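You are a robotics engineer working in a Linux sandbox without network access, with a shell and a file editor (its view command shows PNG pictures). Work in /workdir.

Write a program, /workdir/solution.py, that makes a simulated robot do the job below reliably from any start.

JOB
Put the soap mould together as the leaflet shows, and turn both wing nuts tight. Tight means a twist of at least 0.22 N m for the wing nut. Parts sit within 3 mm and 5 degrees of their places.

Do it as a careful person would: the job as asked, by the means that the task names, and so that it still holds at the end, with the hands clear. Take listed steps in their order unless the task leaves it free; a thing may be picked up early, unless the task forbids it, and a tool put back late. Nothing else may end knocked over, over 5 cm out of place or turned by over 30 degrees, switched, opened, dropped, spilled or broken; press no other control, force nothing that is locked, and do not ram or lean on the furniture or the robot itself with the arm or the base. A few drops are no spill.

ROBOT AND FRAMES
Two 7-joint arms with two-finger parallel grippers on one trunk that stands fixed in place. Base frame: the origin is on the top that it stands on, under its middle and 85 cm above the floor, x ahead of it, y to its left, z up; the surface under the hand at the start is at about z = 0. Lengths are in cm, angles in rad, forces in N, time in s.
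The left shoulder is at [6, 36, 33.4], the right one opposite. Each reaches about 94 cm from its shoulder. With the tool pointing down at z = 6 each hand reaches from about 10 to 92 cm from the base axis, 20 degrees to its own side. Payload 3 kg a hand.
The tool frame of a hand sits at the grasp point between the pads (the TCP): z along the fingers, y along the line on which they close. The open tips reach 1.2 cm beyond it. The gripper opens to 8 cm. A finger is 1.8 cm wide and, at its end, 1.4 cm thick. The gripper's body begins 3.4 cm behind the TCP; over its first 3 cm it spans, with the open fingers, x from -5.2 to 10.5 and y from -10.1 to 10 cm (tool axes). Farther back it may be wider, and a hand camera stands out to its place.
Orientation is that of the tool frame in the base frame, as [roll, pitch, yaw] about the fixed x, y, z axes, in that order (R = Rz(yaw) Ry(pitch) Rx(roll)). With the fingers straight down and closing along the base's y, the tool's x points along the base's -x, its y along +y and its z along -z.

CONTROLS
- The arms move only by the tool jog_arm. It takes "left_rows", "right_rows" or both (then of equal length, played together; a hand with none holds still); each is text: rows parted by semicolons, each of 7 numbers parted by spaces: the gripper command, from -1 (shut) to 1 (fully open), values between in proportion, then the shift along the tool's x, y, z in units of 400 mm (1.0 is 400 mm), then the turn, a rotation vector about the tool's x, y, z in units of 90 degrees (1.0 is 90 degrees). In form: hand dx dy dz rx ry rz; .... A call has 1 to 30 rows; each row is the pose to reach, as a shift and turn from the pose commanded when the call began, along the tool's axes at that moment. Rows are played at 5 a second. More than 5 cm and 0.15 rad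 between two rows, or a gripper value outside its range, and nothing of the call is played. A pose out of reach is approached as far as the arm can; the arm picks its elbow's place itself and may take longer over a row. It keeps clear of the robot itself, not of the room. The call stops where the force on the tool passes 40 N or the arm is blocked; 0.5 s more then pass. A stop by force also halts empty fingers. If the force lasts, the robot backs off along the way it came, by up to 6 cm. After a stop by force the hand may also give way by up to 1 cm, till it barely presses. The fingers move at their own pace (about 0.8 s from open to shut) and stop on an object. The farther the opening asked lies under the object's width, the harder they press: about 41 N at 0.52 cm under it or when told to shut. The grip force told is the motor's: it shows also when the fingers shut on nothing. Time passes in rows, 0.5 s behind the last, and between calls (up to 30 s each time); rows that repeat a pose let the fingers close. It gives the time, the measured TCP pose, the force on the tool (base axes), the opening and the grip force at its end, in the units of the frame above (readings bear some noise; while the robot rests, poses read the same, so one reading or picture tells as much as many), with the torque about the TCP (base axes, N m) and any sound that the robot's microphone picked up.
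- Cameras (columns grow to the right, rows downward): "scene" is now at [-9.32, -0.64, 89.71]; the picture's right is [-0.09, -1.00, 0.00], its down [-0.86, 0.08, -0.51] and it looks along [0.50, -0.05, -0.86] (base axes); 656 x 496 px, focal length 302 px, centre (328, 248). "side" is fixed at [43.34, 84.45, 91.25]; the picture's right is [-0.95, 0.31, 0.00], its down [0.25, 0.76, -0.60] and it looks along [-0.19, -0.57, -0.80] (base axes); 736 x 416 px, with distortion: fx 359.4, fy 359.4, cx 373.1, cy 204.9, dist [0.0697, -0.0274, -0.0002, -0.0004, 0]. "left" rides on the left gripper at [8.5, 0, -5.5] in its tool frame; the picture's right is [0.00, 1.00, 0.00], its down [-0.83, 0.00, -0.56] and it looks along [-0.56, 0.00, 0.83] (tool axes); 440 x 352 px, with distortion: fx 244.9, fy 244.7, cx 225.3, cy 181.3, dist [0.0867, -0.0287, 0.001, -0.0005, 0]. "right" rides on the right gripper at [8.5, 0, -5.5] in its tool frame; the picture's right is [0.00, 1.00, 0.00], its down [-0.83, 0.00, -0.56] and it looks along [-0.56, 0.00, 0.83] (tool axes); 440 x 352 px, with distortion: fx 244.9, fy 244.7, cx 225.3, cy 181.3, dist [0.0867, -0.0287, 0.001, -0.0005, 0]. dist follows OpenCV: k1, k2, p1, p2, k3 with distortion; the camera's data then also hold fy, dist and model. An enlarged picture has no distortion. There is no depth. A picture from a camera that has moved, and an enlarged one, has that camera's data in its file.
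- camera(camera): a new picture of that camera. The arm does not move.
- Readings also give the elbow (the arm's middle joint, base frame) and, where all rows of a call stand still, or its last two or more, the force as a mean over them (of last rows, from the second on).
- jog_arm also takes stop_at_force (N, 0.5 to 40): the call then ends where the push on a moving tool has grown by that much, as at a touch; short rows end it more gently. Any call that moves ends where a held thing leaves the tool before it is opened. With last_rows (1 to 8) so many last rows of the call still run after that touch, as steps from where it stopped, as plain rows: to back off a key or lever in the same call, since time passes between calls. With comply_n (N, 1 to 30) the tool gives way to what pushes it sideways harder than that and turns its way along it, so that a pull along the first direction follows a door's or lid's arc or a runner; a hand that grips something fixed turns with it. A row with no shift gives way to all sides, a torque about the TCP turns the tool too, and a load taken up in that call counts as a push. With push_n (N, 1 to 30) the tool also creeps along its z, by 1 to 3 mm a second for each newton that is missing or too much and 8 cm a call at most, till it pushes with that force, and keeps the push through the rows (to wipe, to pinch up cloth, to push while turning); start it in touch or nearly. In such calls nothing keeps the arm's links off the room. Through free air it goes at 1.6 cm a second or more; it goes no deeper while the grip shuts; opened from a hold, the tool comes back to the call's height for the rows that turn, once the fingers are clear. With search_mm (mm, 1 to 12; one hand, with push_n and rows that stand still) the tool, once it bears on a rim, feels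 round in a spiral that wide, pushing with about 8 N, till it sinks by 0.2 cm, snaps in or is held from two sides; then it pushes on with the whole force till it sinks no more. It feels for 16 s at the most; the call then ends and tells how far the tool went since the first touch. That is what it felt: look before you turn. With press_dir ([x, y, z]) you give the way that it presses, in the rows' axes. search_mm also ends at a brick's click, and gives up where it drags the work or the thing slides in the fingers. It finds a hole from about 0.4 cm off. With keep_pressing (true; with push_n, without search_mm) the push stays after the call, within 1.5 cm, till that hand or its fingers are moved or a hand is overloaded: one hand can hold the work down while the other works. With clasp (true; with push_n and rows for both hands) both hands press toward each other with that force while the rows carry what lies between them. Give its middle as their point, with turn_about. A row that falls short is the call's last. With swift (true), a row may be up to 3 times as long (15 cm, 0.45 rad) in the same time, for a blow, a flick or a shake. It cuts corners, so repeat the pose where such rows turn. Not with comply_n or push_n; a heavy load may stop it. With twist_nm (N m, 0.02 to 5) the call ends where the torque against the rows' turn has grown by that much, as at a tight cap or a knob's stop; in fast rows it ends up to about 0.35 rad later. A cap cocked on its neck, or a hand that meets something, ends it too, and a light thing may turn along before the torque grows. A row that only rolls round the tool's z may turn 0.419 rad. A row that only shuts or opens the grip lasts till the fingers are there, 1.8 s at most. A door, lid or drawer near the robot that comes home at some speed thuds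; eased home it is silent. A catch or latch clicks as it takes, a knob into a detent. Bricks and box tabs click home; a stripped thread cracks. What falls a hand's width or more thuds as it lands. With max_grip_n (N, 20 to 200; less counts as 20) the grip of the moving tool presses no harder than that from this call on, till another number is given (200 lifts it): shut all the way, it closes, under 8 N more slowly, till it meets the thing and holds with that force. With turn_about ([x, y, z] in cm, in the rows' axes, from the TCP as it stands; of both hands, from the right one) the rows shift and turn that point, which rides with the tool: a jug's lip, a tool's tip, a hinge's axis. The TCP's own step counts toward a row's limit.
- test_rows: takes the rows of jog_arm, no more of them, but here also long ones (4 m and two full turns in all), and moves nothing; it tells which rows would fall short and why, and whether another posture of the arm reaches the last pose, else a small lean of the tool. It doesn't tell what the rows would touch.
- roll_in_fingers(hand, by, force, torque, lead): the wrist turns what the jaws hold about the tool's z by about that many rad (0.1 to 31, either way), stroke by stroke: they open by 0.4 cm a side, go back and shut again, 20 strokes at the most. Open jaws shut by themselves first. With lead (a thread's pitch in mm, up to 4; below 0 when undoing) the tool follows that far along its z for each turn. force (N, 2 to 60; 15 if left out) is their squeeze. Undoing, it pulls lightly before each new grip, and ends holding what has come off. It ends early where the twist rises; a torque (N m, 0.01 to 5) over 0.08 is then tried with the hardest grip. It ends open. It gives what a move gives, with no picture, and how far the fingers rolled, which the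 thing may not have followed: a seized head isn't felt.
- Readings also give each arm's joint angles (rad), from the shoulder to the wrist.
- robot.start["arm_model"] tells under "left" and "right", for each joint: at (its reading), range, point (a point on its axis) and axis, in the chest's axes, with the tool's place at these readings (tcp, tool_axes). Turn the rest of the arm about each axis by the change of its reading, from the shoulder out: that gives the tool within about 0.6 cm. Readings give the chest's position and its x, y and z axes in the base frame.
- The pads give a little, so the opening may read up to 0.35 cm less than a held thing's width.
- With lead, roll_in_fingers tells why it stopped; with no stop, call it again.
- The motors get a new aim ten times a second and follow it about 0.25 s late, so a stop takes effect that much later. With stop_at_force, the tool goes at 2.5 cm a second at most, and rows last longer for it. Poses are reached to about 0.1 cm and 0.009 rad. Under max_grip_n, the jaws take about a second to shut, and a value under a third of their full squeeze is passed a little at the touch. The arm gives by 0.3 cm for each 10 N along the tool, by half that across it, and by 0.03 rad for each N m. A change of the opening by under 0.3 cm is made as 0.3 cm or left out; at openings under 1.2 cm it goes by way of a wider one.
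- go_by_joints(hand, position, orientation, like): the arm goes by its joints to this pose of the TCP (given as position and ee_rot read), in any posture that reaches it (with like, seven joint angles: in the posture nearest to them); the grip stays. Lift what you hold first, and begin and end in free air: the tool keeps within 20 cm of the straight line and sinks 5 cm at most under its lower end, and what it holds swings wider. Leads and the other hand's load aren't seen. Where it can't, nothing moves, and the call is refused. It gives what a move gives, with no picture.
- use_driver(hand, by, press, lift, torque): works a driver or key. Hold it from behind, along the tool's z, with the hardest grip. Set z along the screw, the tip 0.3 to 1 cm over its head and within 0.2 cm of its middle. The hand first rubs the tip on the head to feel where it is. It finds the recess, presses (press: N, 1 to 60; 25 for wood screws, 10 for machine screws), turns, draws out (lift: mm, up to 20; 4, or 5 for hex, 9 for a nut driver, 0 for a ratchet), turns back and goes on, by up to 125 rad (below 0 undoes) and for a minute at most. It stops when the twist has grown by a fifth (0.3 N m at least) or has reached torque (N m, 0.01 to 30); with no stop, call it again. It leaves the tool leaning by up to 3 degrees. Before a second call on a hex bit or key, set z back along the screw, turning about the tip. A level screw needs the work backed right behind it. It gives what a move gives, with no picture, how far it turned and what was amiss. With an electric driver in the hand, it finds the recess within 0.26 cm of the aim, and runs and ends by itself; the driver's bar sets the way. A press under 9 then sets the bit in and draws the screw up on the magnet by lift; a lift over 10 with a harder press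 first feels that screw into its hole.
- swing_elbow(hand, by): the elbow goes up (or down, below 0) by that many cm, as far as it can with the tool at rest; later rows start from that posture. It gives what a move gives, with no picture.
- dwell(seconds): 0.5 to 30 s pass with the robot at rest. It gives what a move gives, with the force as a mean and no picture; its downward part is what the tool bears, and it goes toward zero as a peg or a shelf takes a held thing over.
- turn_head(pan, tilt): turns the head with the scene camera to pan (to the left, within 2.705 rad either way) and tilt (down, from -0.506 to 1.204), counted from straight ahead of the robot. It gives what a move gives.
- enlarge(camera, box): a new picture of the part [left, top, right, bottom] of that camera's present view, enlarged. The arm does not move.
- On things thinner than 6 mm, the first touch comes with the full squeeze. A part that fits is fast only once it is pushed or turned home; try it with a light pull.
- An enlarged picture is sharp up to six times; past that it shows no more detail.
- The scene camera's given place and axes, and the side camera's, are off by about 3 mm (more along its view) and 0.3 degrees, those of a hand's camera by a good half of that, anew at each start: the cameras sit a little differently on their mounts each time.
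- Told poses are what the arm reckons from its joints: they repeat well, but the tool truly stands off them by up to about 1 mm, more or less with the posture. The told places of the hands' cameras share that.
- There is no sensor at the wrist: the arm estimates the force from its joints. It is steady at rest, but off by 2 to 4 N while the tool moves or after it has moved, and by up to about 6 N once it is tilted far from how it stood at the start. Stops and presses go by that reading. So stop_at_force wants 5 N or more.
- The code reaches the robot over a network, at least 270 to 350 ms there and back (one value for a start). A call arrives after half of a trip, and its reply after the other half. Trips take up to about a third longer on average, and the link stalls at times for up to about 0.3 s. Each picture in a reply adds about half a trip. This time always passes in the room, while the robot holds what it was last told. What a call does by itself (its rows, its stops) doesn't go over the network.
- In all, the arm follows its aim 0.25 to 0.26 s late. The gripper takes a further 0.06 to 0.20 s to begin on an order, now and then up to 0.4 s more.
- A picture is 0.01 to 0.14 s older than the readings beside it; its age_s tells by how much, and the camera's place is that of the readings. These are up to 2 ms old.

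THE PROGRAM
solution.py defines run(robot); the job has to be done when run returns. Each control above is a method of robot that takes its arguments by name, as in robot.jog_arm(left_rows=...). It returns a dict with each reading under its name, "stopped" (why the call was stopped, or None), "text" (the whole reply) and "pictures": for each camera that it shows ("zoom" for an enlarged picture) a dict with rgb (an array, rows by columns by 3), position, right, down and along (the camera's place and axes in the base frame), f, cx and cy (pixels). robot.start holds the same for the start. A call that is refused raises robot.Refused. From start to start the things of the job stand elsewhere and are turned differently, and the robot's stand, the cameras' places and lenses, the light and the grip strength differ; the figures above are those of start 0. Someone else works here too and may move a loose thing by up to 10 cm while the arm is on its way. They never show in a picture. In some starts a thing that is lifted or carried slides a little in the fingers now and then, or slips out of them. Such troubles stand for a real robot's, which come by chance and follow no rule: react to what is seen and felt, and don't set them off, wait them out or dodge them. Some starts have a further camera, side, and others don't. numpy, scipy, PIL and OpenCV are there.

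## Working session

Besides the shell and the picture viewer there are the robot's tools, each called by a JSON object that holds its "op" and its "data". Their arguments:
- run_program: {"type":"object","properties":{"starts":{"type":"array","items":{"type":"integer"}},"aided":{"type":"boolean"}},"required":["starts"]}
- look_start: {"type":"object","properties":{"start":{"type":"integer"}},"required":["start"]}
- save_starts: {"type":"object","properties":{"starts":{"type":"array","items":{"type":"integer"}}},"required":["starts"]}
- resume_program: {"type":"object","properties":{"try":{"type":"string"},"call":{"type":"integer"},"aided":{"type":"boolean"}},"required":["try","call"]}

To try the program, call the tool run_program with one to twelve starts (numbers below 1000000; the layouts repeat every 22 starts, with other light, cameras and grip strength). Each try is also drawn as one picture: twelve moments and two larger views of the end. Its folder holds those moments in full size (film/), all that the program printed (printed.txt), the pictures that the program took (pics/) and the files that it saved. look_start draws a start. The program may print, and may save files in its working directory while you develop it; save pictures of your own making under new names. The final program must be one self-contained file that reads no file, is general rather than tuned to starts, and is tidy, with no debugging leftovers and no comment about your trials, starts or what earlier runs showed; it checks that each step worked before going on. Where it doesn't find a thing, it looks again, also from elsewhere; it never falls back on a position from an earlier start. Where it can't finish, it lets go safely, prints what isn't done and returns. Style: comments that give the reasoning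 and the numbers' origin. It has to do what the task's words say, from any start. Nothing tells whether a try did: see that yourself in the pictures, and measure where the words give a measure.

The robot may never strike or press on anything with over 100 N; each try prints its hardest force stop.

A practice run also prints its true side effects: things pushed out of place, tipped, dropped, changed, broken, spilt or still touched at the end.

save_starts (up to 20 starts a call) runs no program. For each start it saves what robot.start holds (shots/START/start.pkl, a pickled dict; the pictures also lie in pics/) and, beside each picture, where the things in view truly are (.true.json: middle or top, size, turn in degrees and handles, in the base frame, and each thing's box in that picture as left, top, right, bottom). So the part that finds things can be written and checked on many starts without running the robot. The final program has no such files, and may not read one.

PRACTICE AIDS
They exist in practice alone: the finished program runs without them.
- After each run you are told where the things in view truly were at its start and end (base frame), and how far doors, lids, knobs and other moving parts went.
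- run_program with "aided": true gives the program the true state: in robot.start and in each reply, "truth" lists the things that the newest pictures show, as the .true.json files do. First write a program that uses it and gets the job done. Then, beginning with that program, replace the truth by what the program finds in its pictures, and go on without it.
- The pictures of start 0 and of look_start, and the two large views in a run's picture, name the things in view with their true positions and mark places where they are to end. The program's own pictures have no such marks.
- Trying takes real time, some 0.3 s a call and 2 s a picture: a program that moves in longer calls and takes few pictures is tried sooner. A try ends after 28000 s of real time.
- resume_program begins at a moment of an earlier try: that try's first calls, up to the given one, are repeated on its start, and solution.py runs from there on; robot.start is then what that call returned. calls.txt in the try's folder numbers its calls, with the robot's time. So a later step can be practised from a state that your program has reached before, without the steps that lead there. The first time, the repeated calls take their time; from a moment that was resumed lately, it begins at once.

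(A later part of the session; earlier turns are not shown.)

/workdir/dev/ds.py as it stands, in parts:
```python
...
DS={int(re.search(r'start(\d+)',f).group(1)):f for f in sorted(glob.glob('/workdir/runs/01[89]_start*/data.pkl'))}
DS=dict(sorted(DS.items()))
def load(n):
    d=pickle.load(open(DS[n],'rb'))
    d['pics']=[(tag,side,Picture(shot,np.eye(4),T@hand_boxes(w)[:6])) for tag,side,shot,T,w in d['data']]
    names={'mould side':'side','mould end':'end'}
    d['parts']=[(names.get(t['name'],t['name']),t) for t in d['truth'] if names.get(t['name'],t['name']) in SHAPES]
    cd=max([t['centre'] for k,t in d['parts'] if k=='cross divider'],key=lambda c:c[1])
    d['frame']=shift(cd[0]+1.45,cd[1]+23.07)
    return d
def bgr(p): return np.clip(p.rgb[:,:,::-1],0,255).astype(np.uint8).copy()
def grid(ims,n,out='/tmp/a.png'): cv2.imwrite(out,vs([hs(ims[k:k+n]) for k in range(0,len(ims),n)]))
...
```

```bash
cd /workdir && cat dev/src/00_head.py dev/src/10_geometry.py dev/src/20_shapes.py dev/src/25_bench.py
```

```text
"""Puts the soap mould together and tightens its two wing nuts."""

import itertools

import cv2
import numpy as np
from scipy.spatial.transform import Rotation


# ----------------------------------------------------------------------------
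# Poses: 4 x 4 matrices, lengths in cm
# ----------------------------------------------------------------------------

X, Y, Z = np.eye(3)
DEG = np.pi / 180


def pose(position=(0, 0, 0), axes=np.eye(3)):
    matrix = np.eye(4)
    matrix[:3, :3], matrix[:3, 3] = axes, position
    return matrix


def shift(x=0.0, y=0.0, z=0.0):
    return pose((x, y, z))


def turn(axis, angle=1.0):
    return pose(axes=cv2.Rodrigues(np.asarray(axis, float) * angle)[0])


def inv(matrix):
    return pose(-matrix[:3, :3].T @ matrix[:3, 3], matrix[:3, :3].T)


def carry(matrix, points):
    """The points as they lie once `matrix` has moved them."""
    return np.asarray(points, float) @ matrix[:3, :3].T + matrix[:3, 3]


def unit(vectors):
    return vectors / np.maximum(np.linalg.norm(vectors, axis=-1, keepdims=True), 1e-9)


def step_of(matrix):
    """A pose as six numbers: its shift and its rotation vector."""
    return np.r_[matrix[:3, 3], Rotation.from_matrix(matrix[:3, :3]).as_rotvec()]


def from_step(step):
    return pose(step[:3], cv2.Rodrigues(np.asarray(step[3:], float))[0])


def gap(a, b):
    """Distance and angle between two poses."""
    step = step_of(inv(a) @ b)
    return np.linalg.norm(step[:3]), np.linalg.norm(step[3:])


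def between(a, b, share):
    return a @ from_step(step_of(inv(a) @ b) * share)


def lifted(matrix, height):
    return shift(z=height) @ matrix


def tool_pose(position, closing, pointing):
    """The tool with its fingers along `pointing`, closing along `closing`."""
    y, z = unit(np.asarray(closing, float)), unit(np.asarray(pointing, float))
    return pose(position, np.c_[np.cross(y, z), y, z])


def from_above(position, yaw, tilt=0.0):
    """The tool pointing down. At no yaw its camera is on the robot's side; tilt raises the camera."""
    return pose(position) @ turn(Z, yaw) @ turn(Y, np.pi + tilt)


def yaw_of(matrix):
    return np.arctan2(matrix[1, 0], matrix[0, 0])
# ----------------------------------------------------------------------------
# Shapes
# ----------------------------------------------------------------------------

def box(xs, ys, zs):
    """A box, as the matrix that maps the cube from -1 to 1 onto it."""
    low, high = np.array([sorted(xs), sorted(ys), sorted(zs)], float).T
    return pose((low + high) / 2, np.diag((high - low) / 2))


def clearance(moving, fixed, far=4.0):
    """For each set of boxes in `moving`, its least gap to the boxes `fixed`, at most `far`.

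    Two boxes are apart by at least the widest gap along a face's normal or across
    two of their edges (the separating axis theorem).
    """
    boxes = moving.reshape(-1, 4, 4)
    spans = [np.abs(each[:, :3, :3]).sum(2) for each in (boxes, fixed)]
    rough = np.abs(boxes[:, None, :3, 3] - fixed[:, :3, 3]) - spans[0][:, None] - spans[1]
    mine, theirs = np.nonzero(rough.max(2) < far)
    a, b = (each[:, :3, :3].transpose(0, 2, 1) for each in (boxes[mine], fixed[theirs]))
    across = np.cross(unit(a)[:, :, None], unit(b)[:, None]).reshape(-1, 9, 3) + 1e-6 * Z
    ways = unit(np.concatenate([a, b, across], 1))
    offset = (boxes[mine, :3, 3] - fixed[theirs, :3, 3])[..., None]
    extent = np.abs(ways @ np.concatenate([a, b], 1).transpose(0, 2, 1)).sum(2)
    gaps = np.full(len(boxes), far)
    np.minimum.at(gaps, mine, (np.abs(ways @ offset)[..., 0] - extent).max(1))
    return gaps.reshape(moving.shape[:-2]).min(-1)


def prism(outline, axis, low, high):
    """A convex outline drawn out along an axis, as the corners of its two ends."""
    return np.array([np.insert(np.array(outline, float), axis, end, axis=1) for end in (low, high)])


def slab(xs, ys, zs):
    return prism([(xs[0], ys[0]), (xs[1], ys[0]), (xs[1], ys[1]), (xs[0], ys[1])], 2, *zs)


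def rod(radius, low, high, y=0.0):
    angles = np.arange(24) * np.pi / 12
    return prism(np.c_[radius * np.cos(angles), y + radius * np.sin(angles)], 2, low, high)


def spread(length, spacing):
    """Shares of a length, about `spacing` apart and clear of its ends."""
    count = max(1, round(length / spacing))
    return (np.arange(count) + 0.5) / count


class Shape:
    """A thing made of convex prisms, with points sown along its edges and over its faces."""

    def __init__(self, prisms, spacing, holes=(), boxes=None):
        self.corners = np.concatenate([each.reshape(-1, 3) for each in prisms])
        self.low, self.high = self.corners.min(0), self.corners.max(0)
        self.middle = (self.low + self.high) / 2
        self.size = np.linalg.norm(self.high - self.low)
        self.boxes = np.array([box(*zip(self.low, self.high))] if boxes is None else boxes)
        planes = [self._planes(each) for each in prisms]
        self.planes = np.concatenate(planes)
        self.firsts = np.cumsum([0] + [len(each) for each in planes[:-1]])

        edges = np.concatenate([self._edges(each, spacing) for each in prisms])
        points, ways, faces, smooth = edges[:, :3], edges[:, 3:6], edges[:, 6:9], edges[:, 12] > 0
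        # Where prisms join flush there is no edge: the material fills half the way round, or all.
        angles = (np.arange(24)[:, None, None] + 0.5) * np.pi / 12
        ring = points + 0.02 * (np.cos(angles) * faces + np.sin(angles) * np.cross(ways, faces))
        filled = self.holds(ring).sum(0)
        keep = np.where(smooth, filled < 14, (np.abs(filled - 12) > 1) & (filled < 23))
        edges[filled > 13, 6:12] = 0  # a hollow edge is never an outline
        rims = [self._edges(each, spacing) for each in holes]
        rims = [np.c_[rim[:, :6], np.zeros((len(rim), 7))][rim[:, 12] == 0] for rim in rims]
        edges = np.concatenate([edges[keep]] + rims)
        self.points, self.ways, self.smooth = edges[:, :3], edges[:, 3:6], edges[:, 12] > 0
        self.faces = edges[:, 6:12].reshape(-1, 2, 3)

        spots = np.concatenate([self._spots(each, plane, 2 * spacing) for each, plane in zip(prisms, planes)])
        self.spots = spots[~self.holds(spots)]

    @staticmethod
    def _planes(corners):
        """Outward normals and offsets: first of the sides, then of the two ends."""
        axis = unit(corners[1, 0] - corners[0, 0])
        normals = np.r_[unit(np.cross(np.roll(corners[0], -1, 0) - corners[0], axis)), [-axis, axis]]
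        anchors = np.r_[corners[0], corners[:, 0]]
        normals *= np.sign(((anchors - corners.mean((0, 1))) * normals).sum(1))[:, None]
        return np.c_[normals, -(normals * anchors).sum(1)]

    @classmethod
    def _edges(cls, corners, spacing):
        """Rows of: point, way, the normals of the two faces, whether it only stands for a curve."""
        normals, count = cls._planes(corners)[:, :3], corners.shape[1]
        lines = [(corners[0, k], corners[1, k], k, (k - 1) % count, count > 12) for k in range(count)]
        lines += [(corners[end, k], corners[end, (k + 1) % count], k, count + end, False)
                  for k in range(count) for end in (0, 1)]
        return np.array([np.r_[a + share * (b - a), unit(b - a), normals[one], normals[other], smooth]
                         for a, b, one, other, smooth in lines if count > 12 or np.linalg.norm(b - a) > 0.3
                         for share in spread(np.linalg.norm(b - a), spacing)])

    @staticmethod
    def _spots(corners, planes, spacing):
        """Points just off the faces."""
        count = corners.shape[1]
        spots = [end.mean(0) + share * (corner - end.mean(0)) + 0.01 * plane[:3]
                 for end, plane in zip(corners, planes[count:])
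                 for corner in end[::1 + count // 8] for share in (0.3, 0.65)]
        for k in range(0, count, 1 + count // 12):
            along, up = corners[0, (k + 1) % count] - corners[0, k], corners[1, k] - corners[0, k]
            spots += [corners[0, k] + a * along + b * up + 0.01 * planes[k, :3]
                      for a in spread(np.linalg.norm(along), spacing) for b in spread(np.linalg.norm(up), spacing)]
        return np.array(spots)

    def holds(self, points):
        depth = points @ self.planes[:, :3].T + self.planes[:, 3]
        return (np.maximum.reduceat(depth, self.firsts, axis=-1) < 0).any(-1)

    def hides(self, points, eye):
        """Which points the shape hides from an eye, all in its own frame."""
        points = points + 0.03 * unit(eye - points)
        start = points @ self.planes[:, :3].T + self.planes[:, 3]
        rate = (eye - points) @ self.planes[:, :3].T + 1e-12
        share = -start / rate
        enter = np.maximum.reduceat(np.where(rate < 0, share, 0), self.firsts, axis=-1)
        leave = np.minimum.reduceat(np.where(rate > 0, share, 1), self.firsts, axis=-1)
        return (np.maximum(enter, 0) < np.minimum(leave, 1)).any(-1)


def board(length, thickness, height, notches, upward):
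    """A board standing on z = 0 along x; `notches` gives the middle and width of each."""
    depth, bevel = 2.25, 0.15
    stops = [-length / 2] + [x + side * width / 2 for x, width in notches for side in (-1, 1)] + [length / 2]
    outlines = [[(-length / 2, 0), (length / 2, 0), (length / 2, height - depth), (-length / 2, height - depth)]]
    for left, right in zip(stops[::2], stops[1::2]):
        outlines.append([(left, height - depth), (right, height - depth)]
                        + ([(right, height - bevel), (right - bevel, height)] if right < stops[-1] else [(right, height)])
                        + ([(left + bevel, height), (left, height - bevel)] if left > stops[0] else [(left, height)]))
    return Shape([prism([(x, z if upward else height - z) for x, z in outline], 1, -thickness / 2, thickness / 2)
                  for outline in outlines], 0.5)


# The kit, as measured in enlarged pictures. Every part stands on z = 0 as it does in the mould.
THIN, THICK = 0.52, 1.32  # widths of the notches and grooves: 0.12 over the boards
BOARD_TOP, GROOVE_FLOOR, BASE_TOP, MOULD_TOP = 0.9, 2.1, 2.7, 7.1
SIDE_X, END_Y, CELL_Y, STUD_Y = 5.8, 8.9, 4.25, 11.45
STUD_TOP, THREAD_TOP, BLOCK_TOP, PITCH = 9.6, 8.7, 8.1, 0.1

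CELL_NOTCHES = [(-CELL_Y, THIN), (0, THIN), (CELL_Y, THIN)]
WING = np.array([(0.74, 0.3), (1.87, 0.7), (2.07, 1.85), (1.45, 2.05), (0.7, 1.2)])
SHAPES = {
    "side": board(21, 1.2, 5, [(-END_Y, THICK), *CELL_NOTCHES, (END_Y, THICK)], True),
    "long divider": board(16.3, 0.4, 5, CELL_NOTCHES, True),
    "end": board(15, 1.2, 4.4, [(-SIDE_X, THICK), (SIDE_X, THICK)], False),
    "cross divider": board(15, 0.4, 4.4, [(-SIDE_X, THICK), (0, THIN), (SIDE_X, THICK)], False),
    "clamp block": Shape([slab((-1.8, 1.8), (-1.3, 1.3), (0, 5.4)), slab((1.8, 3.1), (-1.3, 1.3), (4.4, 5.4))],
                         0.3, holes=[rod(0.39, 0, 5.4)],
                         boxes=[box((-1.8, 1.8), (-1.3, 1.3), (0, 5.4)), box((1.8, 3.1), (-1.3, 1.3), (4.4, 5.4))]),
    "wing nut": Shape([rod(0.8, 0, 1.2), prism(WING, 1, -0.175, 0.175), prism(WING * (-1, 1), 1, -0.175, 0.175)],
                      0.17, holes=[rod(0.3, 0, 1.2)],
                      boxes=[box((-0.8, 0.8), (-0.8, 0.8), (0, 1.2)), box((-2.07, 2.07), (-0.18, 0.18), (0.4, 2.05))]),
}


def base_shape():
    """The base with its grooves and studs. Its frame, on the table under the base's middle with
    y through the studs and x away from the robot, is the frame of the mould."""
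    strips = [(-8, -SIDE_X - THICK / 2, 0), (-SIDE_X - THICK / 2, -SIDE_X + THICK / 2, 10.56),
              (-SIDE_X + THICK / 2, -THIN / 2, 0)]
    strips += [(-THIN / 2, THIN / 2, 8.21)] + [(-high, -low, groove) for low, high, groove in strips]
    prisms = [slab((-8, 8), (-13.4, 13.4), (BOARD_TOP, GROOVE_FLOOR))]
    for low, high, groove in strips:
        prisms += [slab((low, high), ys, (GROOVE_FLOOR, BASE_TOP))
                   for ys in ([(-13.4, -groove), (groove, 13.4)] if groove else [(-13.4, 13.4)])]
    prisms += [rod(0.3, BASE_TOP, STUD_TOP, y) for y in (-STUD_Y, STUD_Y)]
    studs = [box((-0.3, 0.3), (y - 0.3, y + 0.3), (BASE_TOP, STUD_TOP)) for y in (-STUD_Y, STUD_Y)]
    return Shape(prisms, 0.6, boxes=[box((-8, 8), (-13.4, 13.4), (0, BASE_TOP))] + studs)


BASE = base_shape()


# ----------------------------------------------------------------------------
# What takes up room
# ----------------------------------------------------------------------------

# In the frame of the mould: the board that the base is cleated to, and the bars of its two racks.
BOARD = box((-16.7, 9.8), (-30.2, 27.8), (0, BOARD_TOP))
FIXTURE = np.array(
    [BOARD, box((-9.1, 9.1), (-9.2, 9.2), (0, 2.3)), box((-4.8, 4.8), (-14.5, 14.5), (0, 2.3))]
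    + [box((x - 0.7, x + 0.7), (16.2, 27.2), (0, 2.4)) for x in (-9.95, 3.05)]
    + [box((x - 0.7, x + 0.7), (-29.8, -15.2), (0, 2.4)) for x in (-4.6, 1.7)])
# What stands round the board, each with about 0.5 cm to spare.
SURROUNDINGS = np.array([
    box((-4.8, 7.5), (-47, -35.6), (0, 22)), box((-12.5, -4), (-45, -37.5), (0, 16)),  # flaker, its crank
    box((0.5, 40), (28, 75), (0, 7)), box((4, 40), (28, 75), (0, 14)),  # leaflet, leaning back
    box((7.5, 40), (28, 75), (0, 20)), box((10.5, 40), (28, 75), (0, 32)),
    box((10.9, 22), (13, 22), (0, 24.5)), box((18.5, 40), (-8, 28), (0, 26.5)),  # spray bottles
    box((11.5, 40), (-47, 28), (0, 7)), box((-25, 1), (38, 75), (0, 8)),  # small things
    box((30, 40), (-90, 90), (0, 70))])  # wall
# In the robot's frame: the table, and the mast of the head.
STAND = np.array([box((-20, 80), (-100, 100), (-9, 0)),
                  box((-6, 5.8), (-5.8, 5.8), (0, 5)), box((-16, 3.5), (-4, 4), (0, 100))])
OPEN_AIR = np.array([30.0, 0, 30])  # between the arms and over the board: room to turn the hand

# The hand in the tool's frame: body, cable box, camera and its stalk, wrist.
CAMERA = pose((8.5, 0, -5.5), unit(np.array([(0, 1, 0), (-0.83, 0, -0.56), (-0.56, 0, 0.83)])).T)
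HAND = [box((-2.3, 2.3), (-10.3, 10.3), (-11, -3.3)), box((-5.5, -2), (-2.1, 2.1), (-8.3, -4)),
        CAMERA @ box((-2.2, 2.2), (-1.75, 1.75), (-2.5, 0.4)), box((2, 8), (-1.5, 1.5), (-10.5, -6.5)),
        box((-5, 5), (-9.5, 9.5), (-27, -11))]
# A finger flares behind its pad: half width, thickness and stretch along z of each piece.
FINGER = [(0.9, 1.4, (-0.4, 1.2)), (0.95, 1.85, (-1.0, -0.4)), (1.1, 2.7, (-3.3, -1.0))]


def hand_boxes(opening):
    return np.array([box((-wide, wide), (side * opening / 2, side * (opening / 2 + thick)), zs)
                     for wide, thick, zs in FINGER for side in (-1, 1)] + HAND)


class Part:
    """One part of the kit and where it was last known to be."""

    def __init__(self, kind, where):
        self.kind, self.shape, self.pose = kind, SHAPES[kind], where
        self.seat = None  # its place in the mould, once it is there

    @property
    def boxes(self):
        return self.pose @ self.shape.boxes

    @property
    def middle(self):
        return carry(self.pose, self.shape.middle)


class Bench:
    """The mould's frame and the parts found so far."""

    def __init__(self):
        self.frame = None
        self.parts = []

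    def boxes(self, without=()):
        if self.frame is None:
            # Until the base is found, keep above everything that could stand on the table.
            return np.concatenate([STAND, [box((10, 80), (-75, 75), (0, 27))]])
        return np.concatenate([STAND, self.frame @ np.concatenate([FIXTURE, SURROUNDINGS, BASE.boxes])]
                              + [part.boxes for part in self.parts if part not in without])

    def floor(self, points):
        """Height of the board or the table at some points."""
        inside = np.abs(carry(np.linalg.inv(self.frame @ BOARD), points)[..., :2]).max(-1) < 1
        return np.where(inside, BOARD_TOP, 0.0)
```

```bash
cd /workdir && cat dev/src/30_vision.py dev/src/40_chain.py
```

```text
# ----------------------------------------------------------------------------
# Pictures, and fitting a shape's edges to them
# ----------------------------------------------------------------------------

CUBE = Shape([slab((-1, 1), (-1, 1), (-1, 1))], 1)


class Picture:
    """An enlarged picture of a hand's camera; these have no distortion."""

    def __init__(self, shot, mount, fingers):
        self.told = pose(shot["position"], Rotation.from_matrix(
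            np.c_[shot["right"], shot["down"], shot["along"]]).as_matrix())
        self.camera = self.told @ mount
        self.focal, self.centre = shot["f"], np.array([shot["cx"], shot["cy"]]) - 0.5
        self.rgb = cv2.GaussianBlur(np.asarray(shot["rgb"], np.float32), (0, 0), 0.7)
        self.size = np.array(self.rgb.shape[1::-1])
        self.fingers = [(CUBE, finger) for finger in fingers]

    @property
    def eye(self):
        return self.camera[:3, 3]

    def pixels(self, local):
        """Where points given in the camera's own frame show."""
        return self.focal * local[..., :2] / np.maximum(local[..., 2:], 0.5) + self.centre

    def project(self, points):
        return self.pixels(carry(inv(self.camera), points))

    def scale(self, point):
        """Pixels for a cm at a point."""
        return self.focal / max(carry(inv(self.camera), point)[2], 5)

    def shows(self, pixels):
        return ((pixels > 3) & (pixels < self.size - 4)).all(-1)

    def colours(self, pixels):
        if not pixels.size:
            return np.zeros((*pixels.shape[:-1], 3))
        flat = pixels.reshape(len(pixels), -1, 2).astype(np.float32)
        found = cv2.remap(self.rgb, flat, None, cv2.INTER_LINEAR, borderMode=cv2.BORDER_REPLICATE)
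        return found.reshape(*pixels.shape[:-1], 3)

    def sees(self, points, hiders):
        """Which points are in the picture and behind none of `hiders`, pairs of shape and pose."""
        seen = self.shows(self.project(points))
        for shape, where in [*hiders, *self.fingers]:
            back = np.linalg.inv(where)
            seen[seen] = ~shape.hides(carry(back, points[seen]), carry(back, self.eye))
        return seen

    def edges_of(self, shape, where, hiders):
        """The shape's edge points that show, and the direction across each in the picture."""
        facing = (shape.faces * (carry(inv(where), self.eye) - shape.points)[:, None]).sum(2) > 0
        index = np.flatnonzero(~shape.smooth | (facing[:, 0] != facing[:, 1]))
        index = index[self.sees(carry(where, shape.points[index]), [(shape, where), *hiders])]
        points = shape.points[index]
        along = unit(self.project(carry(where, points + 0.01 * shape.ways[index])) - self.project(carry(where, points)))
        return points, along[:, ::-1] * (-1, 1)

    def find_edges(self, pixels, across, reach):
        """How far across from each pixel the likeliest edge lies, and how clear it is (0 to 1)."""
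        steps = np.arange(-np.ceil(reach) - 2, np.ceil(reach) + 3)
        aside = np.array([-2, 0, 2])[:, None, None] * (across[:, ::-1] * (-1, 1))[:, None, None]
        profile = self.colours(pixels[:, None, None] + aside + steps[:, None] * across[:, None, None]).mean(1)
        # Contrast counts against the brightness, so that edges in shade weigh the same.
        slope = np.linalg.norm(profile[:, 2:] - profile[:, :-2], axis=2) / (profile.mean((1, 2))[:, None] + 25)
        before, peak, after = slope[:, :-2], slope[:, 1:-1], slope[:, 2:]
        offset = steps[2:-2] + np.clip(0.5 * (after - before) / np.maximum(2 * peak - before - after, 1e-6), -1, 1)
        clear = np.where((peak >= before) & (peak > after), np.clip((peak - 0.04) / (peak + 0.04), 0, 1), 0)
        best = np.arange(len(pixels)), (clear / (1 + (1.5 * offset / reach) ** 2)).argmax(1)
        return offset[best], clear[best]


def fit_edges(shape, pictures, seen_from, slack, hiders=(), reach=0.3):
    """Finds the values that lay a shape's edges on those in the pictures.

    `seen_from(values)` gives the shape's pose in each camera's frame; `slack` is how far each value
    may be expected to lie from zero, and `reach` how many cm the edges may be off at first.
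    """
    slack = np.asarray(slack, float)
    values = np.zeros(len(slack))
    for narrow in (1, 0.6, 0.35, 0.2, 0.1):
        matches = []
        for picture, local in zip(pictures, seen_from(values)):
            where = picture.camera @ local
            scale = picture.scale(carry(where, shape.middle))
            points, across = picture.edges_of(shape, where, hiders)
            pixels, span = picture.pixels(carry(local, points)), max(2.0, narrow * reach * scale)
            offset, clear = picture.find_edges(pixels, across, span)
            # Neighbours on an edge err together: a picture counts for 30 points at most.
            trust = clear / (0.4 + 0.01 * scale) ** 2 * min(1, 30 / max(len(points), 1))
            matches.append((points, across, (pixels * across).sum(1) + offset, trust, np.full(len(points), span / 3)))

        def misses(values):
            return np.concatenate([(picture.pixels(carry(local, points)) * across).sum(1) - found for
                                   picture, local, (points, across, found, _, _) in zip(pictures, seen_from(values), matches)])

        trust, tolerance = (np.concatenate([match[k] for match in matches]) for k in (3, 4))
        for loosen in (3, 1.5, 1):
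            miss = misses(values)
            slopes = np.array([misses(values + 1e-4 * step) - miss for step in np.eye(len(values))]) / 1e-4
            weighted = slopes * trust / (1 + (miss / (loosen * tolerance)) ** 2)
            values = values - np.linalg.solve(weighted @ slopes.T + np.diag(slack ** -2), weighted @ miss + values / slack ** 2)
    return values


def fit_pose(shape, guess, pictures, slack, hiders=(), reach=0.3):
    """The pose near `guess` that fits the pictures; `slack` is along and about the shape's own axes."""
    def placed(values):
        return guess @ pose(shape.middle) @ from_step(values[:6]) @ pose(-shape.middle)

    # The arm stands up to 1 mm off, differently from one place to the next. The newest picture
    # rules, as the hand acts from there; the older ones may shift a little.
    def seen_from(values):
        shifts = np.r_[values[6:], 0, 0].reshape(-1, 2)
        return [shift(*moved) @ inv(picture.camera) @ placed(values) for picture, moved in zip(pictures, shifts)]

    return placed(fit_edges(shape, pictures, seen_from, [*slack] + [0.06] * (2 * len(pictures) - 2), hiders, reach))


def edge_support(shape, where, picture, hiders=()):
    """For each of a shape's edge points in view, how well an edge of the picture lies on it (0 to 1)."""
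    points, across = picture.edges_of(shape, where, hiders)
    near = 1 + 0.04 * picture.scale(carry(where, shape.middle))
    offset, clear = picture.find_edges(picture.project(carry(where, points)), across, near)
    return clear * np.clip(2 - 2 * np.abs(offset) / near, 0, 1)




# ----------------------------------------------------------------------------
# The arm's joints
# ----------------------------------------------------------------------------

class Chain:
    """Kinematics of one arm, from the model that the robot gives."""

    def __init__(self, start, side):
        model = start["arm_model"][side]
        chest = pose(start["chest position"], np.array(start["chest axes"]).T)
        self.at = np.array(model["at"])
        self.low, self.high = np.array(model["range"]).T
        self.points = carry(chest, model["point"])
        self.axes = unit(np.array(model["axis"]) @ chest[:3, :3].T)
        self.tool = chest @ pose(model["tcp"], np.array(model["tool_axes"]).T)
        self.shoulder = self.points[0]
        # The joints that roll (1, 3, 5, 7) count the other way round on one arm.
        self.sense = np.sign(self.axes[0, 2])

    def forward(self, joints):
        """Tool poses, joint points and joint axes for rows of joint angles."""
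        joints = np.atleast_2d(joints)
        axes, origin = np.tile(np.eye(3), (len(joints), 1, 1)), np.zeros((len(joints), 3))
        points, lines = [], []
        for point, axis, angle in zip(self.points, self.axes, (joints - self.at).T):
            points.append(axes @ point + origin)
            lines.append(axes @ axis)
            cross = np.cross(np.eye(3), axis)
            axes = axes @ (np.eye(3) + np.sin(angle)[:, None, None] * cross
                           + (1 - np.cos(angle))[:, None, None] * (cross @ cross))
            origin = points[-1] - axes @ point
        tools = np.tile(np.eye(4), (len(joints), 1, 1))
        tools[:, :3, :3] = axes @ self.tool[:3, :3]
        tools[:, :3, 3] = axes @ self.tool[:3, 3] + origin
        return tools, np.stack(points, 1), np.stack(lines, 1)

    def solve(self, target, joints, rounds=25, hold_third=False):
        """Damped least squares from each row of `joints`; tells which arrived."""
        joints = np.array(np.atleast_2d(joints), float)
        arm = 30.0  # cm that weigh as much as one rad
        for _ in range(rounds):
            tools, points, lines = self.forward(joints)
            twist = Rotation.from_matrix(target[:3, :3] @ tools[:, :3, :3].transpose(0, 2, 1))
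            miss = np.c_[(target[:3, 3] - tools[:, :3, 3]) / arm, twist.as_rotvec()]
            arrived = np.abs(miss).max(1) < 2e-3
            if arrived.all():
                break
            slopes = np.concatenate([np.cross(lines, tools[:, None, :3, 3] - points) / arm, lines], 2)
            if hold_third:
                slopes[:, 2] = 0
            normal = slopes.transpose(0, 2, 1) @ slopes + 1e-3 * np.eye(6)
            change = (slopes @ np.linalg.solve(normal, miss[..., None]))[..., 0]
            change /= np.maximum(1, np.abs(change).max(1, keepdims=True) / 0.5)
            joints = joints + change
            joints[:, :6] = np.clip(joints[:, :6], self.low[:6], self.high[:6])
        joints[:, 6] = (joints[:, 6] - self.mid[6] + np.pi) % (2 * np.pi) + self.mid[6] - np.pi
        return joints, arrived

    def limbs(self, joints):
        """Boxes round the upper arm and the forearm. Both bulge along a joint's axis."""
        _, points, lines = self.forward(joints)
        boxes = np.tile(np.eye(4), (len(points), 2, 1, 1))
        for limb, (first, last, hinge) in enumerate([(1, 3, 1), (3, 5, 5)]):
            span = points[:, last] - points[:, first]
            third = unit(np.cross(span, lines[:, hinge]))
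            boxes[:, limb, :3] = np.stack([span / 2 + 6 * unit(span), 12 * unit(np.cross(third, span)),
                                           7 * third, points[:, first] + span / 2], 2)
        return boxes

    @property
    def mid(self):
        return (self.low + self.high) / 2

    def room(self, joints):
        """How far the tightest joint is from its stop."""
        return np.minimum(joints - self.low, self.high - joints).min(-1)

    def strain(self, joints):
        """Low for a plain posture: elbow up, no joint near its stop, and neither
        shoulder nor wrist so straight that two of their axes line up."""
        joints = np.atleast_2d(joints)
        near = np.maximum(0, 0.5 - np.minimum(joints - self.low, self.high - joints))
        return (8 * (near ** 2).sum(1) + 0.5 * joints[:, 2] ** 2 + 0.05 * joints[:, 4] ** 2
                + 2 * np.maximum(0, 0.25 - np.abs(joints[:, 1]))
                + 2 * np.maximum(0, 0.35 - np.abs(joints[:, 5])))

    def postures(self, target):
        """Joint angles that reach a tool pose, the plainest first."""
        wrist = carry(target, (0, 0, -20)) - self.shoulder
        bearing = np.arctan2(wrist[1], wrist[0]) * self.sense
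        seeds = [(bearing - 0.7 * third, 0.4, third, 2.1, fifth, 0.9, self.mid[6])
                 for third in (0, -0.4, 0.4, -0.9, 0.9) for fifth in (0, -1.5, 1.5)]
        seeds = np.array(seeds)
        # Spin the last joint first so that the search begins near the right roll.
        tools = self.forward(seeds)[0]
        spin = np.arctan2(tools[:, :3, 1] @ target[:3, 0] - tools[:, :3, 0] @ target[:3, 1],
                          tools[:, :3, 0] @ target[:3, 0] + tools[:, :3, 1] @ target[:3, 1])
        seeds[:, 6] += spin * np.sign(self.axes[6] @ self.tool[:3, 2])
        joints, arrived = self.solve(target, seeds, hold_third=True)
        joints = joints[arrived & (self.room(joints) > 0.12)]
        joints = joints[np.sort(np.unique(joints.round(1), axis=0, return_index=True)[1])]
        return joints[np.argsort(self.strain(joints))]
```

```bash
cd /workdir && cat dev/src/50_arm.py dev/src/55_eyes.py dev/ds.py dev/mock0.py dev/m.py dev/build.sh dev/py
```

```text
# ----------------------------------------------------------------------------
# Moving an arm
# ----------------------------------------------------------------------------

class Setback(Exception):
    """A step did not work out; the job goes on from a fresh look."""


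class Arm:
    """One arm, its gripper and its camera."""

    def __init__(self, robot, side, readings, bench):
        self.robot, self.side, self.readings, self.bench = robot, side, readings, bench
        self.chain = Chain(robot.start, side)
        self.other, self.trail = None, []
        # Rows count from the commanded pose, which no reading gives.
        self.aim = self.pose
        self.opening = float(np.clip(self.width, 0, 8))
        # The part in the fingers, and its pose in the tool's frame.
        self.held, self.hold = None, None
        # How the camera truly sits against where it is said to be, in its own axes.
        self.mount = np.eye(4)
        x, y, _ = self.chain.shoulder
        self.column = np.array([box((x - 17, x + 7.8), (y - 10, y + 10), (0, 15)),
                                box((x - 7, x + 7), (y - 7, y + 7), (15, 25))])

    def read(self, name):
        return np.array(self.readings[f"{self.side}_{name}"], float)

    @property
    def pose(self):
        return pose(self.read("position"), Rotation.from_euler("xyz", self.read("ee_rot")).as_matrix())

    @property
    def joints(self):
        return self.read("joint angles")

    @property
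    def width(self):
        return float(self.read("gripper_width"))

    # Room

    def boxes(self):
        """The hand and what it holds, in the tool's frame."""
        hand = hand_boxes(self.width)
        return np.concatenate([hand, self.hold @ self.held.shape.boxes]) if self.held else hand

    def obstacles(self, without=()):
        """What the hand has to keep off. The other arm counts as it stands now."""
        other = self.other
        return np.concatenate([self.bench.boxes((*without, self.held, other.held)), self.column, other.column,
                               other.chain.limbs(other.joints)[0], other.pose @ other.boxes()])

    def forearm_room(self, joints):
        other = self.other
        return clearance(self.chain.limbs(joints)[:, 1:],
                         np.concatenate([self.bench.boxes((self.held, other.held)), other.column]))

    def posture(self, target, near=None):
        """The best joint angles for a pose and what they cost, or (None, inf)."""
        joints = self.chain.postures(target)
        joints = joints[self.forearm_room(joints) > 1.5] if len(joints) else joints
        if not len(joints):
            return None, np.inf
        cost = self.chain.strain(joints)
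        if near is not None:
            cost += 0.15 * np.abs(joints - near).sum(1)
        return joints[cost.argmin()], cost.min()

    # Straight moves

    def play(self, poses, **options):
        """One call of jog_arm through these tool poses; returns why it stopped, if it did."""
        steps = [step_of(inv(self.aim) @ row) / np.repeat([40, np.pi / 2], 3) for row in poses]
        rows = "; ".join(" ".join(f"{n:.5f}" for n in (self.opening / 4 - 1, *step)) for step in steps)
        reply = self.robot.jog_arm(**{f"{self.side}_rows": rows}, **options)
        self.readings.update(reply)
        distance, angle = gap(poses[-1], self.pose)
        if reply["stopped"] or "push_n" in options or distance > 0.6 or angle > 0.1:
            way = poses[-1][:3, 3] - self.aim[:3, 3]
            if "row's line" in str(reply["stopped"]) and np.linalg.norm(way) > 0.05:
                share = (self.pose[:3, 3] - self.aim[:3, 3]) @ way / (way @ way)
                self.aim = between(self.aim, poses[-1], share)
            else:
                self.aim = self.pose
            if not reply["stopped"] and "push_n" not in options:
                return "the arm fell short"
        else:
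            self.aim = poses[-1]
        return reply["stopped"]

    def line(self, target, stride=3.0, **options):
        """Straight to a pose. A row may be 5 cm and 0.15 rad long."""
        start = self.aim
        distance, angle = gap(start, target)
        count = int(max(1, np.ceil(distance / stride), np.ceil(angle / 0.12)))
        poses = [between(start, target, (k + 1) / count) for k in range(count)] + [target]
        for first in range(0, len(poses), 30):
            stopped = self.play(poses[first:first + 30], **options)
            if stopped:
                return stopped
        return None

    def grip(self, opening):
        self.opening = float(np.clip(opening, 0, 8))
        self.play([self.aim] * 2)

    # Moves by the joints

    def route(self, target, joints):
        """Stops on a clear way to a posture, or None. Between stops the joints turn evenly."""
        boxes, obstacles = self.boxes(), self.obstacles()
        shares = np.linspace(0, 1, 25)[:, None]
        # 1.5 cm of room all the way, unless the way begins or ends nearer to something.
        least = min(1.5, clearance(np.array([self.pose, target])[:, None] @ boxes, obstacles).min() - 0.3)

        def clear(a, b):
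            path = a + shares * (b - a)
            tools = self.chain.forward(path)[0]
            gaps = clearance(tools[:, None] @ boxes, obstacles)
            sinks = min(tools[0, 2, 3], tools[-1, 2, 3]) - tools[:, 2, 3].min()
            strays = np.linalg.norm(tools[:, :3, 3] - (1 - shares) * tools[0, :3, 3] - shares * tools[-1, :3, 3], axis=1)
            return gaps.min() > least and sinks < 4 and strays.max() < 18 and self.forearm_room(path).min() > 1

        def stop_at(position, like):
            """The tool turned as it is in a posture, but at another place."""
            moved = pose(position, self.chain.forward(like)[0][0, :3, :3])
            found, arrived = self.chain.solve(moved, like)
            return [(moved, found[0])] if arrived[0] and np.abs(found[0] - like).max() < 1.2 else []

        def ways_out(end, like):
            """Places from which an end is reached without turning: above it, or toward the open middle."""
            inward = OPEN_AIR - end[:3, 3]
            moves = [5 * Z, 12 * Z, 24 * Z, 0.3 * inward, 0.6 * inward, inward]
            return [(0, [])] + [(np.linalg.norm(move), [stop]) for move in moves
                                for stop in stop_at(end[:3, 3] + move, like) if clear(like, stop[1])]

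        if clear(self.joints, joints):
            return [(target, joints)]
        exits, back = ways_out(self.pose, self.joints), [(self.pose, self.joints)]
        for stop in self.trail[:-6:-1]:  # out of a tight corner, the way in may be the only one
            if not clear(back[-1][1], stop[1]):
                break
            back.append(stop)
            exits.append((20 * len(back), back[1:]))
        # Joints swing the hand in an arc; more legs hold it nearer to the straight line.
        ways = itertools.product(exits, ways_out(target, joints), (1, 2, 3))
        for (_, leave), (_, arrive), legs in sorted(ways, key=lambda way: way[0][0] + way[1][0] + 8 * way[2]):
            first, last = (leave or back[:1])[-1], (arrive or [(target, joints)])[0]
            middle = [stop for share in np.arange(1, legs) / legs for stop in stop_at(
                (first[0] + share * (last[0] - first[0]))[:3, 3], first[1] + share * (last[1] - first[1]))]
            if all(clear(a[1], b[1]) for a, b in zip([first] + middle, middle + [last])):
                return leave + middle + arrive + [(target, joints)]
        return None

    def travel(self, target, joints=None):
        """Through free air to a pose."""
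        if joints is None:
            joints = self.posture(target, self.joints)[0]
        stops = None if joints is None else self.route(target, joints)
        if stops is None:
            raise Setback(f"the {self.side} arm has no clear way")
        for stop, like in stops:
            self.trail.append((self.pose, self.joints))
            try:
                reply = self.robot.go_by_joints(
                    hand=self.side, position=stop[:3, 3].tolist(), like=like.tolist(),
                    orientation=Rotation.from_matrix(stop[:3, :3]).as_euler("xyz").tolist())
            except self.robot.Refused as refusal:
                raise Setback(f"the {self.side} arm could not go: {refusal}") from refusal
            self.readings.update(reply)
            if reply["stopped"] or gap(stop, self.pose)[0] > 1:
                self.aim = self.pose
                raise Setback(f"the {self.side} arm was stopped on its way: {reply['stopped']}")
            self.aim = stop

    def park(self):
        """Out to its own side, high over the table and out of the other arm's way."""
        x, y, _ = self.chain.shoulder
        spot = from_above((x + 26, y + 26 * np.sign(y), 42), 0)
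        if gap(spot, self.pose)[0] > 1:
            self.travel(spot)


# ----------------------------------------------------------------------------
# Looking
# ----------------------------------------------------------------------------

def snap(arm, points=None):
    """A picture of the arm's camera, enlarged so that it just takes in the points."""
    lens = arm.robot.start["pictures"][arm.side]
    size = np.array(lens["rgb"].shape[1::-1], float)
    middle, half = size / 2, size / 2
    if points is not None:
        local = carry(inv(arm.pose @ CAMERA), points)
        pixels = np.clip(lens["f"] * local[:, :2] / np.maximum(local[:, 2:], 1) + (lens["cx"], lens["cy"]), 0, size)
        half = size / 2 * max((np.ptp(pixels, axis=0) / size).max(), 1 / 6)  # sharp up to six times
        middle = np.clip((pixels.min(0) + pixels.max(0)) / 2, half, size - half)
    cut = np.r_[middle - half, middle + half].round().astype(int).tolist()
    shot = arm.robot.enlarge(camera=arm.side, box=cut)["pictures"]["zoom"]
    return Picture(shot, arm.mount, arm.pose @ hand_boxes(arm.width)[:6])


def around(point, radius):
    return point + radius * np.r_[np.eye(3), -np.eye(3)]


def go_look(arm, point, radius, unlike=(), yaw=None):
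    """Brings the camera to a thing of that radius, to see it from another side than the eyes `unlike`."""
    distance = 16 + radius  # the fingers, 10 cm ahead of the camera, stay well clear of it
    leeway = min(0.4, 0.7 - radius / distance)
    options = []
    for heading, tilt, aside in itertools.product(
            np.arange(12) * 30 * DEG if yaw is None else [yaw], (0, 17 * DEG), (0, -leeway, leeway)):
        tool = from_above((0, 0, 0), heading, tilt)
        # The point lies a little above the picture's middle, clear of the fingers.
        tool[:3, 3] = point - carry(tool @ CAMERA, distance * unit(np.array([aside, -0.1, 1])))
        eye = carry(tool, CAMERA[:3, 3])
        parted = min([np.arccos(np.clip(unit(eye - point) @ unit(seen - point), -1, 1)) for seen in unlike] + [9])
        options.append((3 * max(0, 40 * DEG - parted) + 0.2 * abs(aside) + 0.1 * gap(tool, arm.aim)[1], tool, eye))
    tools = np.array([tool for _, tool, _ in options])
    room = clearance(tools[:, None] @ arm.boxes(), arm.obstacles())
    others = [part for part in arm.bench.parts if np.linalg.norm(part.middle - point) > 1.5]
    ranked = []
    for (cost, tool, eye), free in zip(options, room):
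        if free > 2:
            hidden = sum(part.shape.hides(carry(inv(part.pose), around(point, 0.8)), carry(inv(part.pose), eye)).mean()
                         for part in others)
            ranked.append((cost + 2 * hidden + 0.3 * (4 - free), tool))
    ranked.sort(key=lambda option: option[0])
    best = (np.inf, None, None)
    for cost, tool in ranked:
        if cost + 0.3 > best[0]:
            break
        joints, strain = arm.posture(tool, arm.joints)
        if cost + strain < best[0] and arm.route(tool, joints):
            best = (cost + strain, tool, joints)
    if best[1] is None:
        raise Setback(f"the {arm.side} camera cannot get there")
    arm.travel(*best[1:])


def overlook(arm, eye, yaw=0.0):
    """Brings the camera to a place, looking straight down."""
    tool = from_above((0, 0, 0), yaw, np.arcsin(-CAMERA[0, 2]))
    tool[:3, 3] = eye - carry(tool, CAMERA[:3, 3])
    arm.travel(tool)


import sys,pickle,glob,re,time
sys.path.insert(0,'/workdir/dev')
from lib import *
from u import vs,hs
np.set_printoptions(suppress=True,precision=2,linewidth=170)
DS={int(re.search(r'start(\d+)',f).group(1)):f for f in sorted(glob.glob('/workdir/runs/01[89]_start*/data.pkl'))}
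DS=dict(sorted(DS.items()))
def load(n):
    d=pickle.load(open(DS[n],'rb'))
    d['pics']=[(tag,side,Picture(shot,np.eye(4),T@hand_boxes(w)[:6])) for tag,side,shot,T,w in d['data']]
    names={'mould side':'side','mould end':'end'}
    d['parts']=[(names.get(t['name'],t['name']),t) for t in d['truth'] if names.get(t['name'],t['name']) in SHAPES]
    cd=max([t['centre'] for k,t in d['parts'] if k=='cross divider'],key=lambda c:c[1])
    d['frame']=shift(cd[0]+1.45,cd[1]+23.07)
    return d
def bgr(p): return np.clip(p.rgb[:,:,::-1],0,255).astype(np.uint8).copy()
def grid(ims,n,out='/tmp/a.png'): cv2.imwrite(out,vs([hs(ims[k:k+n]) for k in range(0,len(ims),n)]))
def draw(p,items,hiders=(),k=2,crop=None):
    im=cv2.resize(bgr(p),None,fx=k,fy=k,interpolation=cv2.INTER_CUBIC)
    for shape,where in items:
        h=[x for x in hiders if x[1] is not where]
        pts,ac=p.edges_of(shape,where,h); s=edge_support(shape,where,p,h)
        for (u,v),g in zip((p.project(carry(where,pts))+.5)*k-.5,s):
            cv2.circle(im,(int(round(u*16)),int(round(v*16))),14,(0,255,0) if g>.2 else (0,0,255),-1,cv2.LINE_AA,4)
    return im
def guess_of(kind,t):
    return pose(t['centre'])@turn(Z,t['yaw']*DEG)@pose(-SHAPES[kind].middle)
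import sys,pickle,json,glob,runpy,numpy as np,os
sys.path.insert(0,'/workdir/dev')
from lib import *
class Refused(Exception): pass
class Mock:
    Refused=Refused
    def __init__(s,n):
        s.start=pickle.load(open(f'/workdir/shots/{n}/start.pkl','rb')); s.rd={k:v for k,v in s.start.items() if k!='pictures'}
        s.ch={k:Chain(s.start,k) for k in('left','right')}
        tr={}
        for f in glob.glob(f'/workdir/shots/{n}/**/*.true.json',recursive=True):
            d=json.load(open(f)); d=d if isinstance(d,list) else d.get('things',d)
            for t in d:
                if 'centre' in t: tr[(t['name'],tuple(t['centre']))]=t
        s.truth=list(tr.values())
        cd=max([t['centre'] for t in s.truth if t['name']=='cross divider'],key=lambda c:c[1])
        if not any(t['name']=='mould base' for t in s.truth): s.truth.append(dict(name='mould base',centre=[cd[0]+1.45,cd[1]+23.1,5.3]))
        s.calls=0; s.start['truth']=s.truth
    def T(s,k): return pose(s.rd[k+'_position'],Rotation.from_euler('xyz',s.rd[k+'_ee_rot']).as_matrix())
    def put(s,k,T,q):
        s.rd[k+'_position']=T[:3,3].tolist(); s.rd[k+'_ee_rot']=Rotation.from_matrix(T[:3,:3]).as_euler('xyz').tolist(); s.rd[k+'_joint angles']=list(q); s.calls+=1
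    def jog_arm(s,left_rows=None,right_rows=None,**o):
        for k,r in(('left',left_rows),('right',right_rows)):
            if r:
                T0=s.T(k); q=np.array(s.rd[k+'_joint angles'])
                for row in r.split(';'):
                    v=np.array(row.split(),float); T=T0@from_step(v[1:]*np.repeat([40,np.pi/2],3)); q=s.ch[k].solve(T,q)[0][0]
                s.put(k,T,q); s.rd[k+'_gripper_width']=(v[0]+1)*4
        return dict(s.rd,stopped=None)
    def go_by_joints(s,hand,position,orientation,like):
        print('go',hand,np.round(position,1),np.round(like,2))
        s.put(hand,pose(position,Rotation.from_euler('xyz',orientation).as_matrix()),like); return dict(s.rd,stopped=None)
    def camera(s,camera): return dict(truth=list(s.truth))
    def enlarge(s,camera,box):
        print('  zoom',box); return dict(pictures=dict(zoom=s.start['pictures'][camera]))
if __name__=='__main__':
    os.chdir('/tmp')
    for n in sys.argv[1:]: runpy.run_path('/workdir/solution.py')['run'](Mock(int(n)))
import pickle,time
def run(robot):
    t0=time.time()
    rd=dict(robot.start); bench=Bench()
    L,R=Arm(robot,'left',rd,bench),Arm(robot,'right',rd,bench); L.other,R.other=R,L
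    data=[]; truths={}
    enl=robot.enlarge
    class Spy:
        start=robot.start; Refused=robot.Refused
        jog_arm=staticmethod(robot.jog_arm); go_by_joints=staticmethod(robot.go_by_joints)
        def enlarge(self,**k):
            r=enl(**k); self.last=r; return r
    spy=Spy(); L.robot=R.robot=spy
    def shot(a,tag,pts=None):
        snap(a,pts); data.append((tag,a.side,spy.last['pictures']['zoom'],a.pose,a.width)); return spy.last
    for a in (L,R): a.line(shift(-8,0,max(4,38-a.aim[2,3]))@a.aim)
    L.park(); R.park()
    overlook(L,np.array([31,-3,50.]))
    truth=robot.camera(camera='left')['truth']
    shot(L,'over')
    for x in (17,35):
        for y in (-21,15): shot(L,'tile',np.array([(x-11,y-20,0),(x+11,y+20,0)]))
    truth+=[t for t in robot.start['truth'] if 'centre' in t and not any(u['name']==t['name'] and u.get('centre')==t['centre'] for u in truth)]
    cd=max([t['centre'] for t in truth if t['name']=='cross divider'],key=lambda c:c[1])
    bench.frame=shift(cd[0]+1.45,cd[1]+23.1)
    FULL=any(t['name']=='wing nut' and t['centre'][:2] in ([24.8,-16.6],[24.7,-3.9],[22.6,-25.7]) for t in truth)
    names={'mould side':'side','mould end':'end'}
    loose=[]
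    for t in truth:
        kind=names.get(t['name'],t['name'])
        if kind in SHAPES:
            p=Part(kind,np.eye(4)); p.pose=pose(t['centre'])@turn(Z,t['yaw']*DEG)@pose(-p.shape.middle); bench.parts.append(p)
            rel=np.array(t['centre'])-bench.frame[:3,3]
            if kind=='wing nut' or (kind=='clamp block' and (abs(rel[0]+13.65)>.3 or rel[1]<1.5)) or (kind=='end' and (abs(rel[0]+1.45)>.3 or t['tilt']>0)): loose.append(p)
    print(len(bench.parts))
    for p in loose:
        eyes=[]
        for k in range(2):
            try:
                go_look(L,p.middle,p.shape.size/2,eyes); eyes.append(carry(L.pose,CAMERA[:3,3]))
                shot(L,('part',p.kind,p.middle),around(p.middle,p.shape.size/2+1.5))
            except Setback as e: print(e)
    if FULL:
      for a in (L,R):
        for yaw in (0,-90,90):
            try:
                go_look(a,carry(bench.frame,(0,0,2.7)),14,yaw=yaw*DEG); shot(a,'base',carry(bench.frame,BASE.corners*(1.15,1.1,.3)))
            except Setback as e: print(e)
        for at in ((-3.45,21.7,4),(-1.45,-22,4)):
            eyes=[]
            for k in range(2):
              try:
                go_look(a,carry(bench.frame,at),11,eyes); eyes.append(carry(a.pose,CAMERA[:3,3])); shot(a,'rack',around(carry(bench.frame,at),12))
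              except Setback as e: print(e)
        a.park()
    L.park()
    overlook(R,np.array([31,3,50.])); shot(R,'over')
    pickle.dump(dict(data=data,truth=truth,start={k:v for k,v in robot.start.items() if k!='pictures'}),open('data.pkl','wb'))
    print('real',time.time()-t0)
#!/bin/bash
# build.sh [extra file appended]
cd /workdir; cat dev/src/*.py > dev/lib.py; cat dev/lib.py $@ > solution.py
#!/bin/bash
/workdir/dev/build.sh $EXTRA
PYTHONPATH=/workdir/dev:$PYTHONPATH python "$@"
```

```bash
cd /workdir && cat > /tmp/v1.py <<'E'
from ds import *
ims=[]
for n in (0,3,7,9,13,18):
    d=load(n)
    ims.append(bgr(d['pics'][0][2]))
    print(n,ims[-1].shape,[ (t if isinstance(t,str) else t[:2]) for t,s,p in d['pics']][:12])
grid(ims,3)
E
dev/py /tmp/v1.py
```

```text
0 (351, 440, 3) ['over', 'tile', 'tile', 'tile', 'tile', ('part', 'wing nut'), ('part', 'wing nut'), ('part', 'wing nut'), ('part', 'wing nut'), 'base', 'base', 'base']
3 (351, 440, 3) ['over', 'tile', 'tile', 'tile', 'tile', ('part', 'clamp block'), ('part', 'clamp block'), ('part', 'clamp block'), ('part', 'clamp block'), ('part', 'wing nut'), ('part', 'wing nut'), ('part', 'wing nut')]
7 (351, 440, 3) ['over', 'tile', 'tile', 'tile', 'tile', ('part', 'end'), ('part', 'end'), ('part', 'clamp block'), ('part', 'clamp block'), ('part', 'wing nut'), ('part', 'wing nut'), ('part', 'wing nut')]
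9 (351, 440, 3) ['over', 'tile', 'tile', 'tile', 'tile', ('part', 'end'), ('part', 'end'), ('part', 'wing nut'), ('part', 'wing nut'), ('part', 'wing nut'), ('part', 'wing nut'), 'over']
13 (351, 440, 3) ['over', 'tile', 'tile', 'tile', 'tile', ('part', 'end'), ('part', 'end'), ('part', 'wing nut'), ('part', 'wing nut'), ('part', 'wing nut'), ('part', 'wing nut'), 'over']
18 (351, 440, 3) ['over', 'tile', 'tile', 'tile', 'tile', ('part', 'end'), ('part', 'end'), ('part', 'clamp block'), ('part', 'clamp block'), ('part', 'wing nut'), ('part', 'wing nut'), ('part', 'wing nut')]
```

View /tmp/a.png

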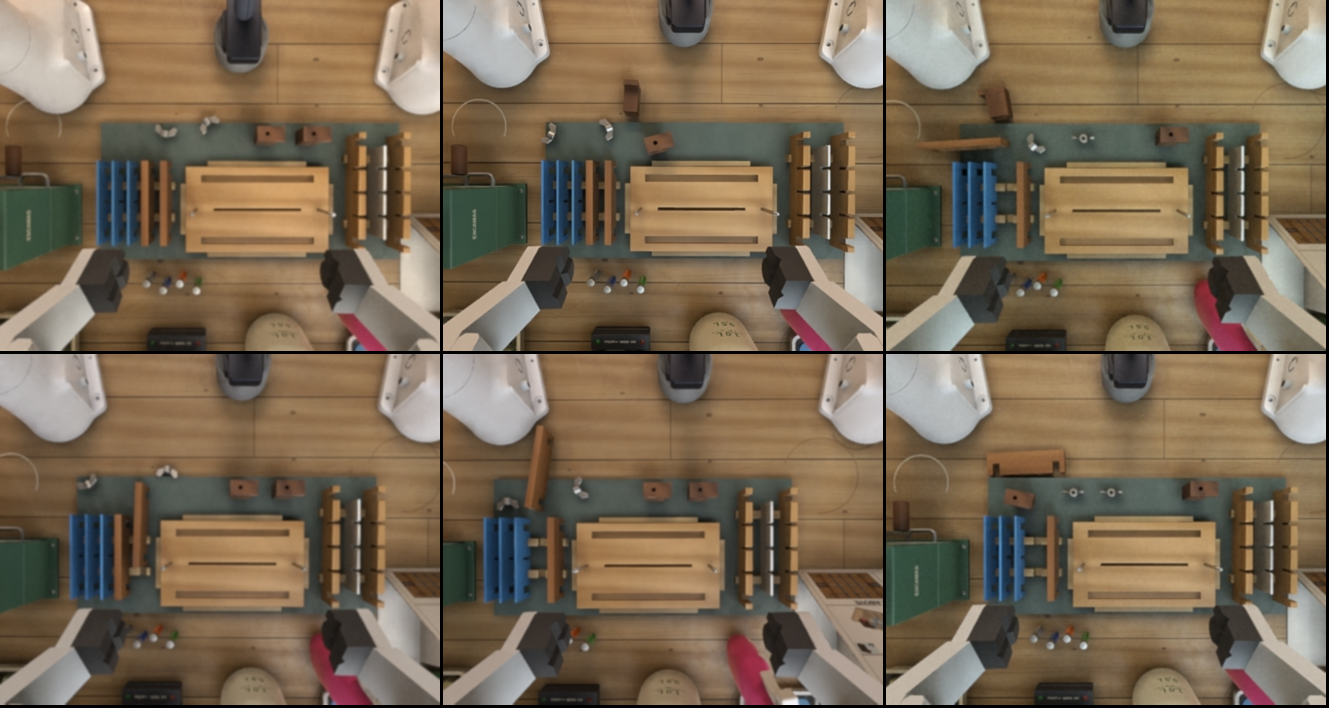

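```bash
cd /workdir && cat > /tmp/v1.py <<'E'
from ds import *
ims=[]
for n in DS:
    d=load(n)
    for t,s,p in d['pics']:
        if t[0]=='part' and t[1]=='wing nut': ims.append(cv2.resize(bgr(p),(176,140),interpolation=cv2.INTER_AREA))
print(len(ims))
grid(ims,8)
E
dev/py /tmp/v1.py
```

```text
50
```

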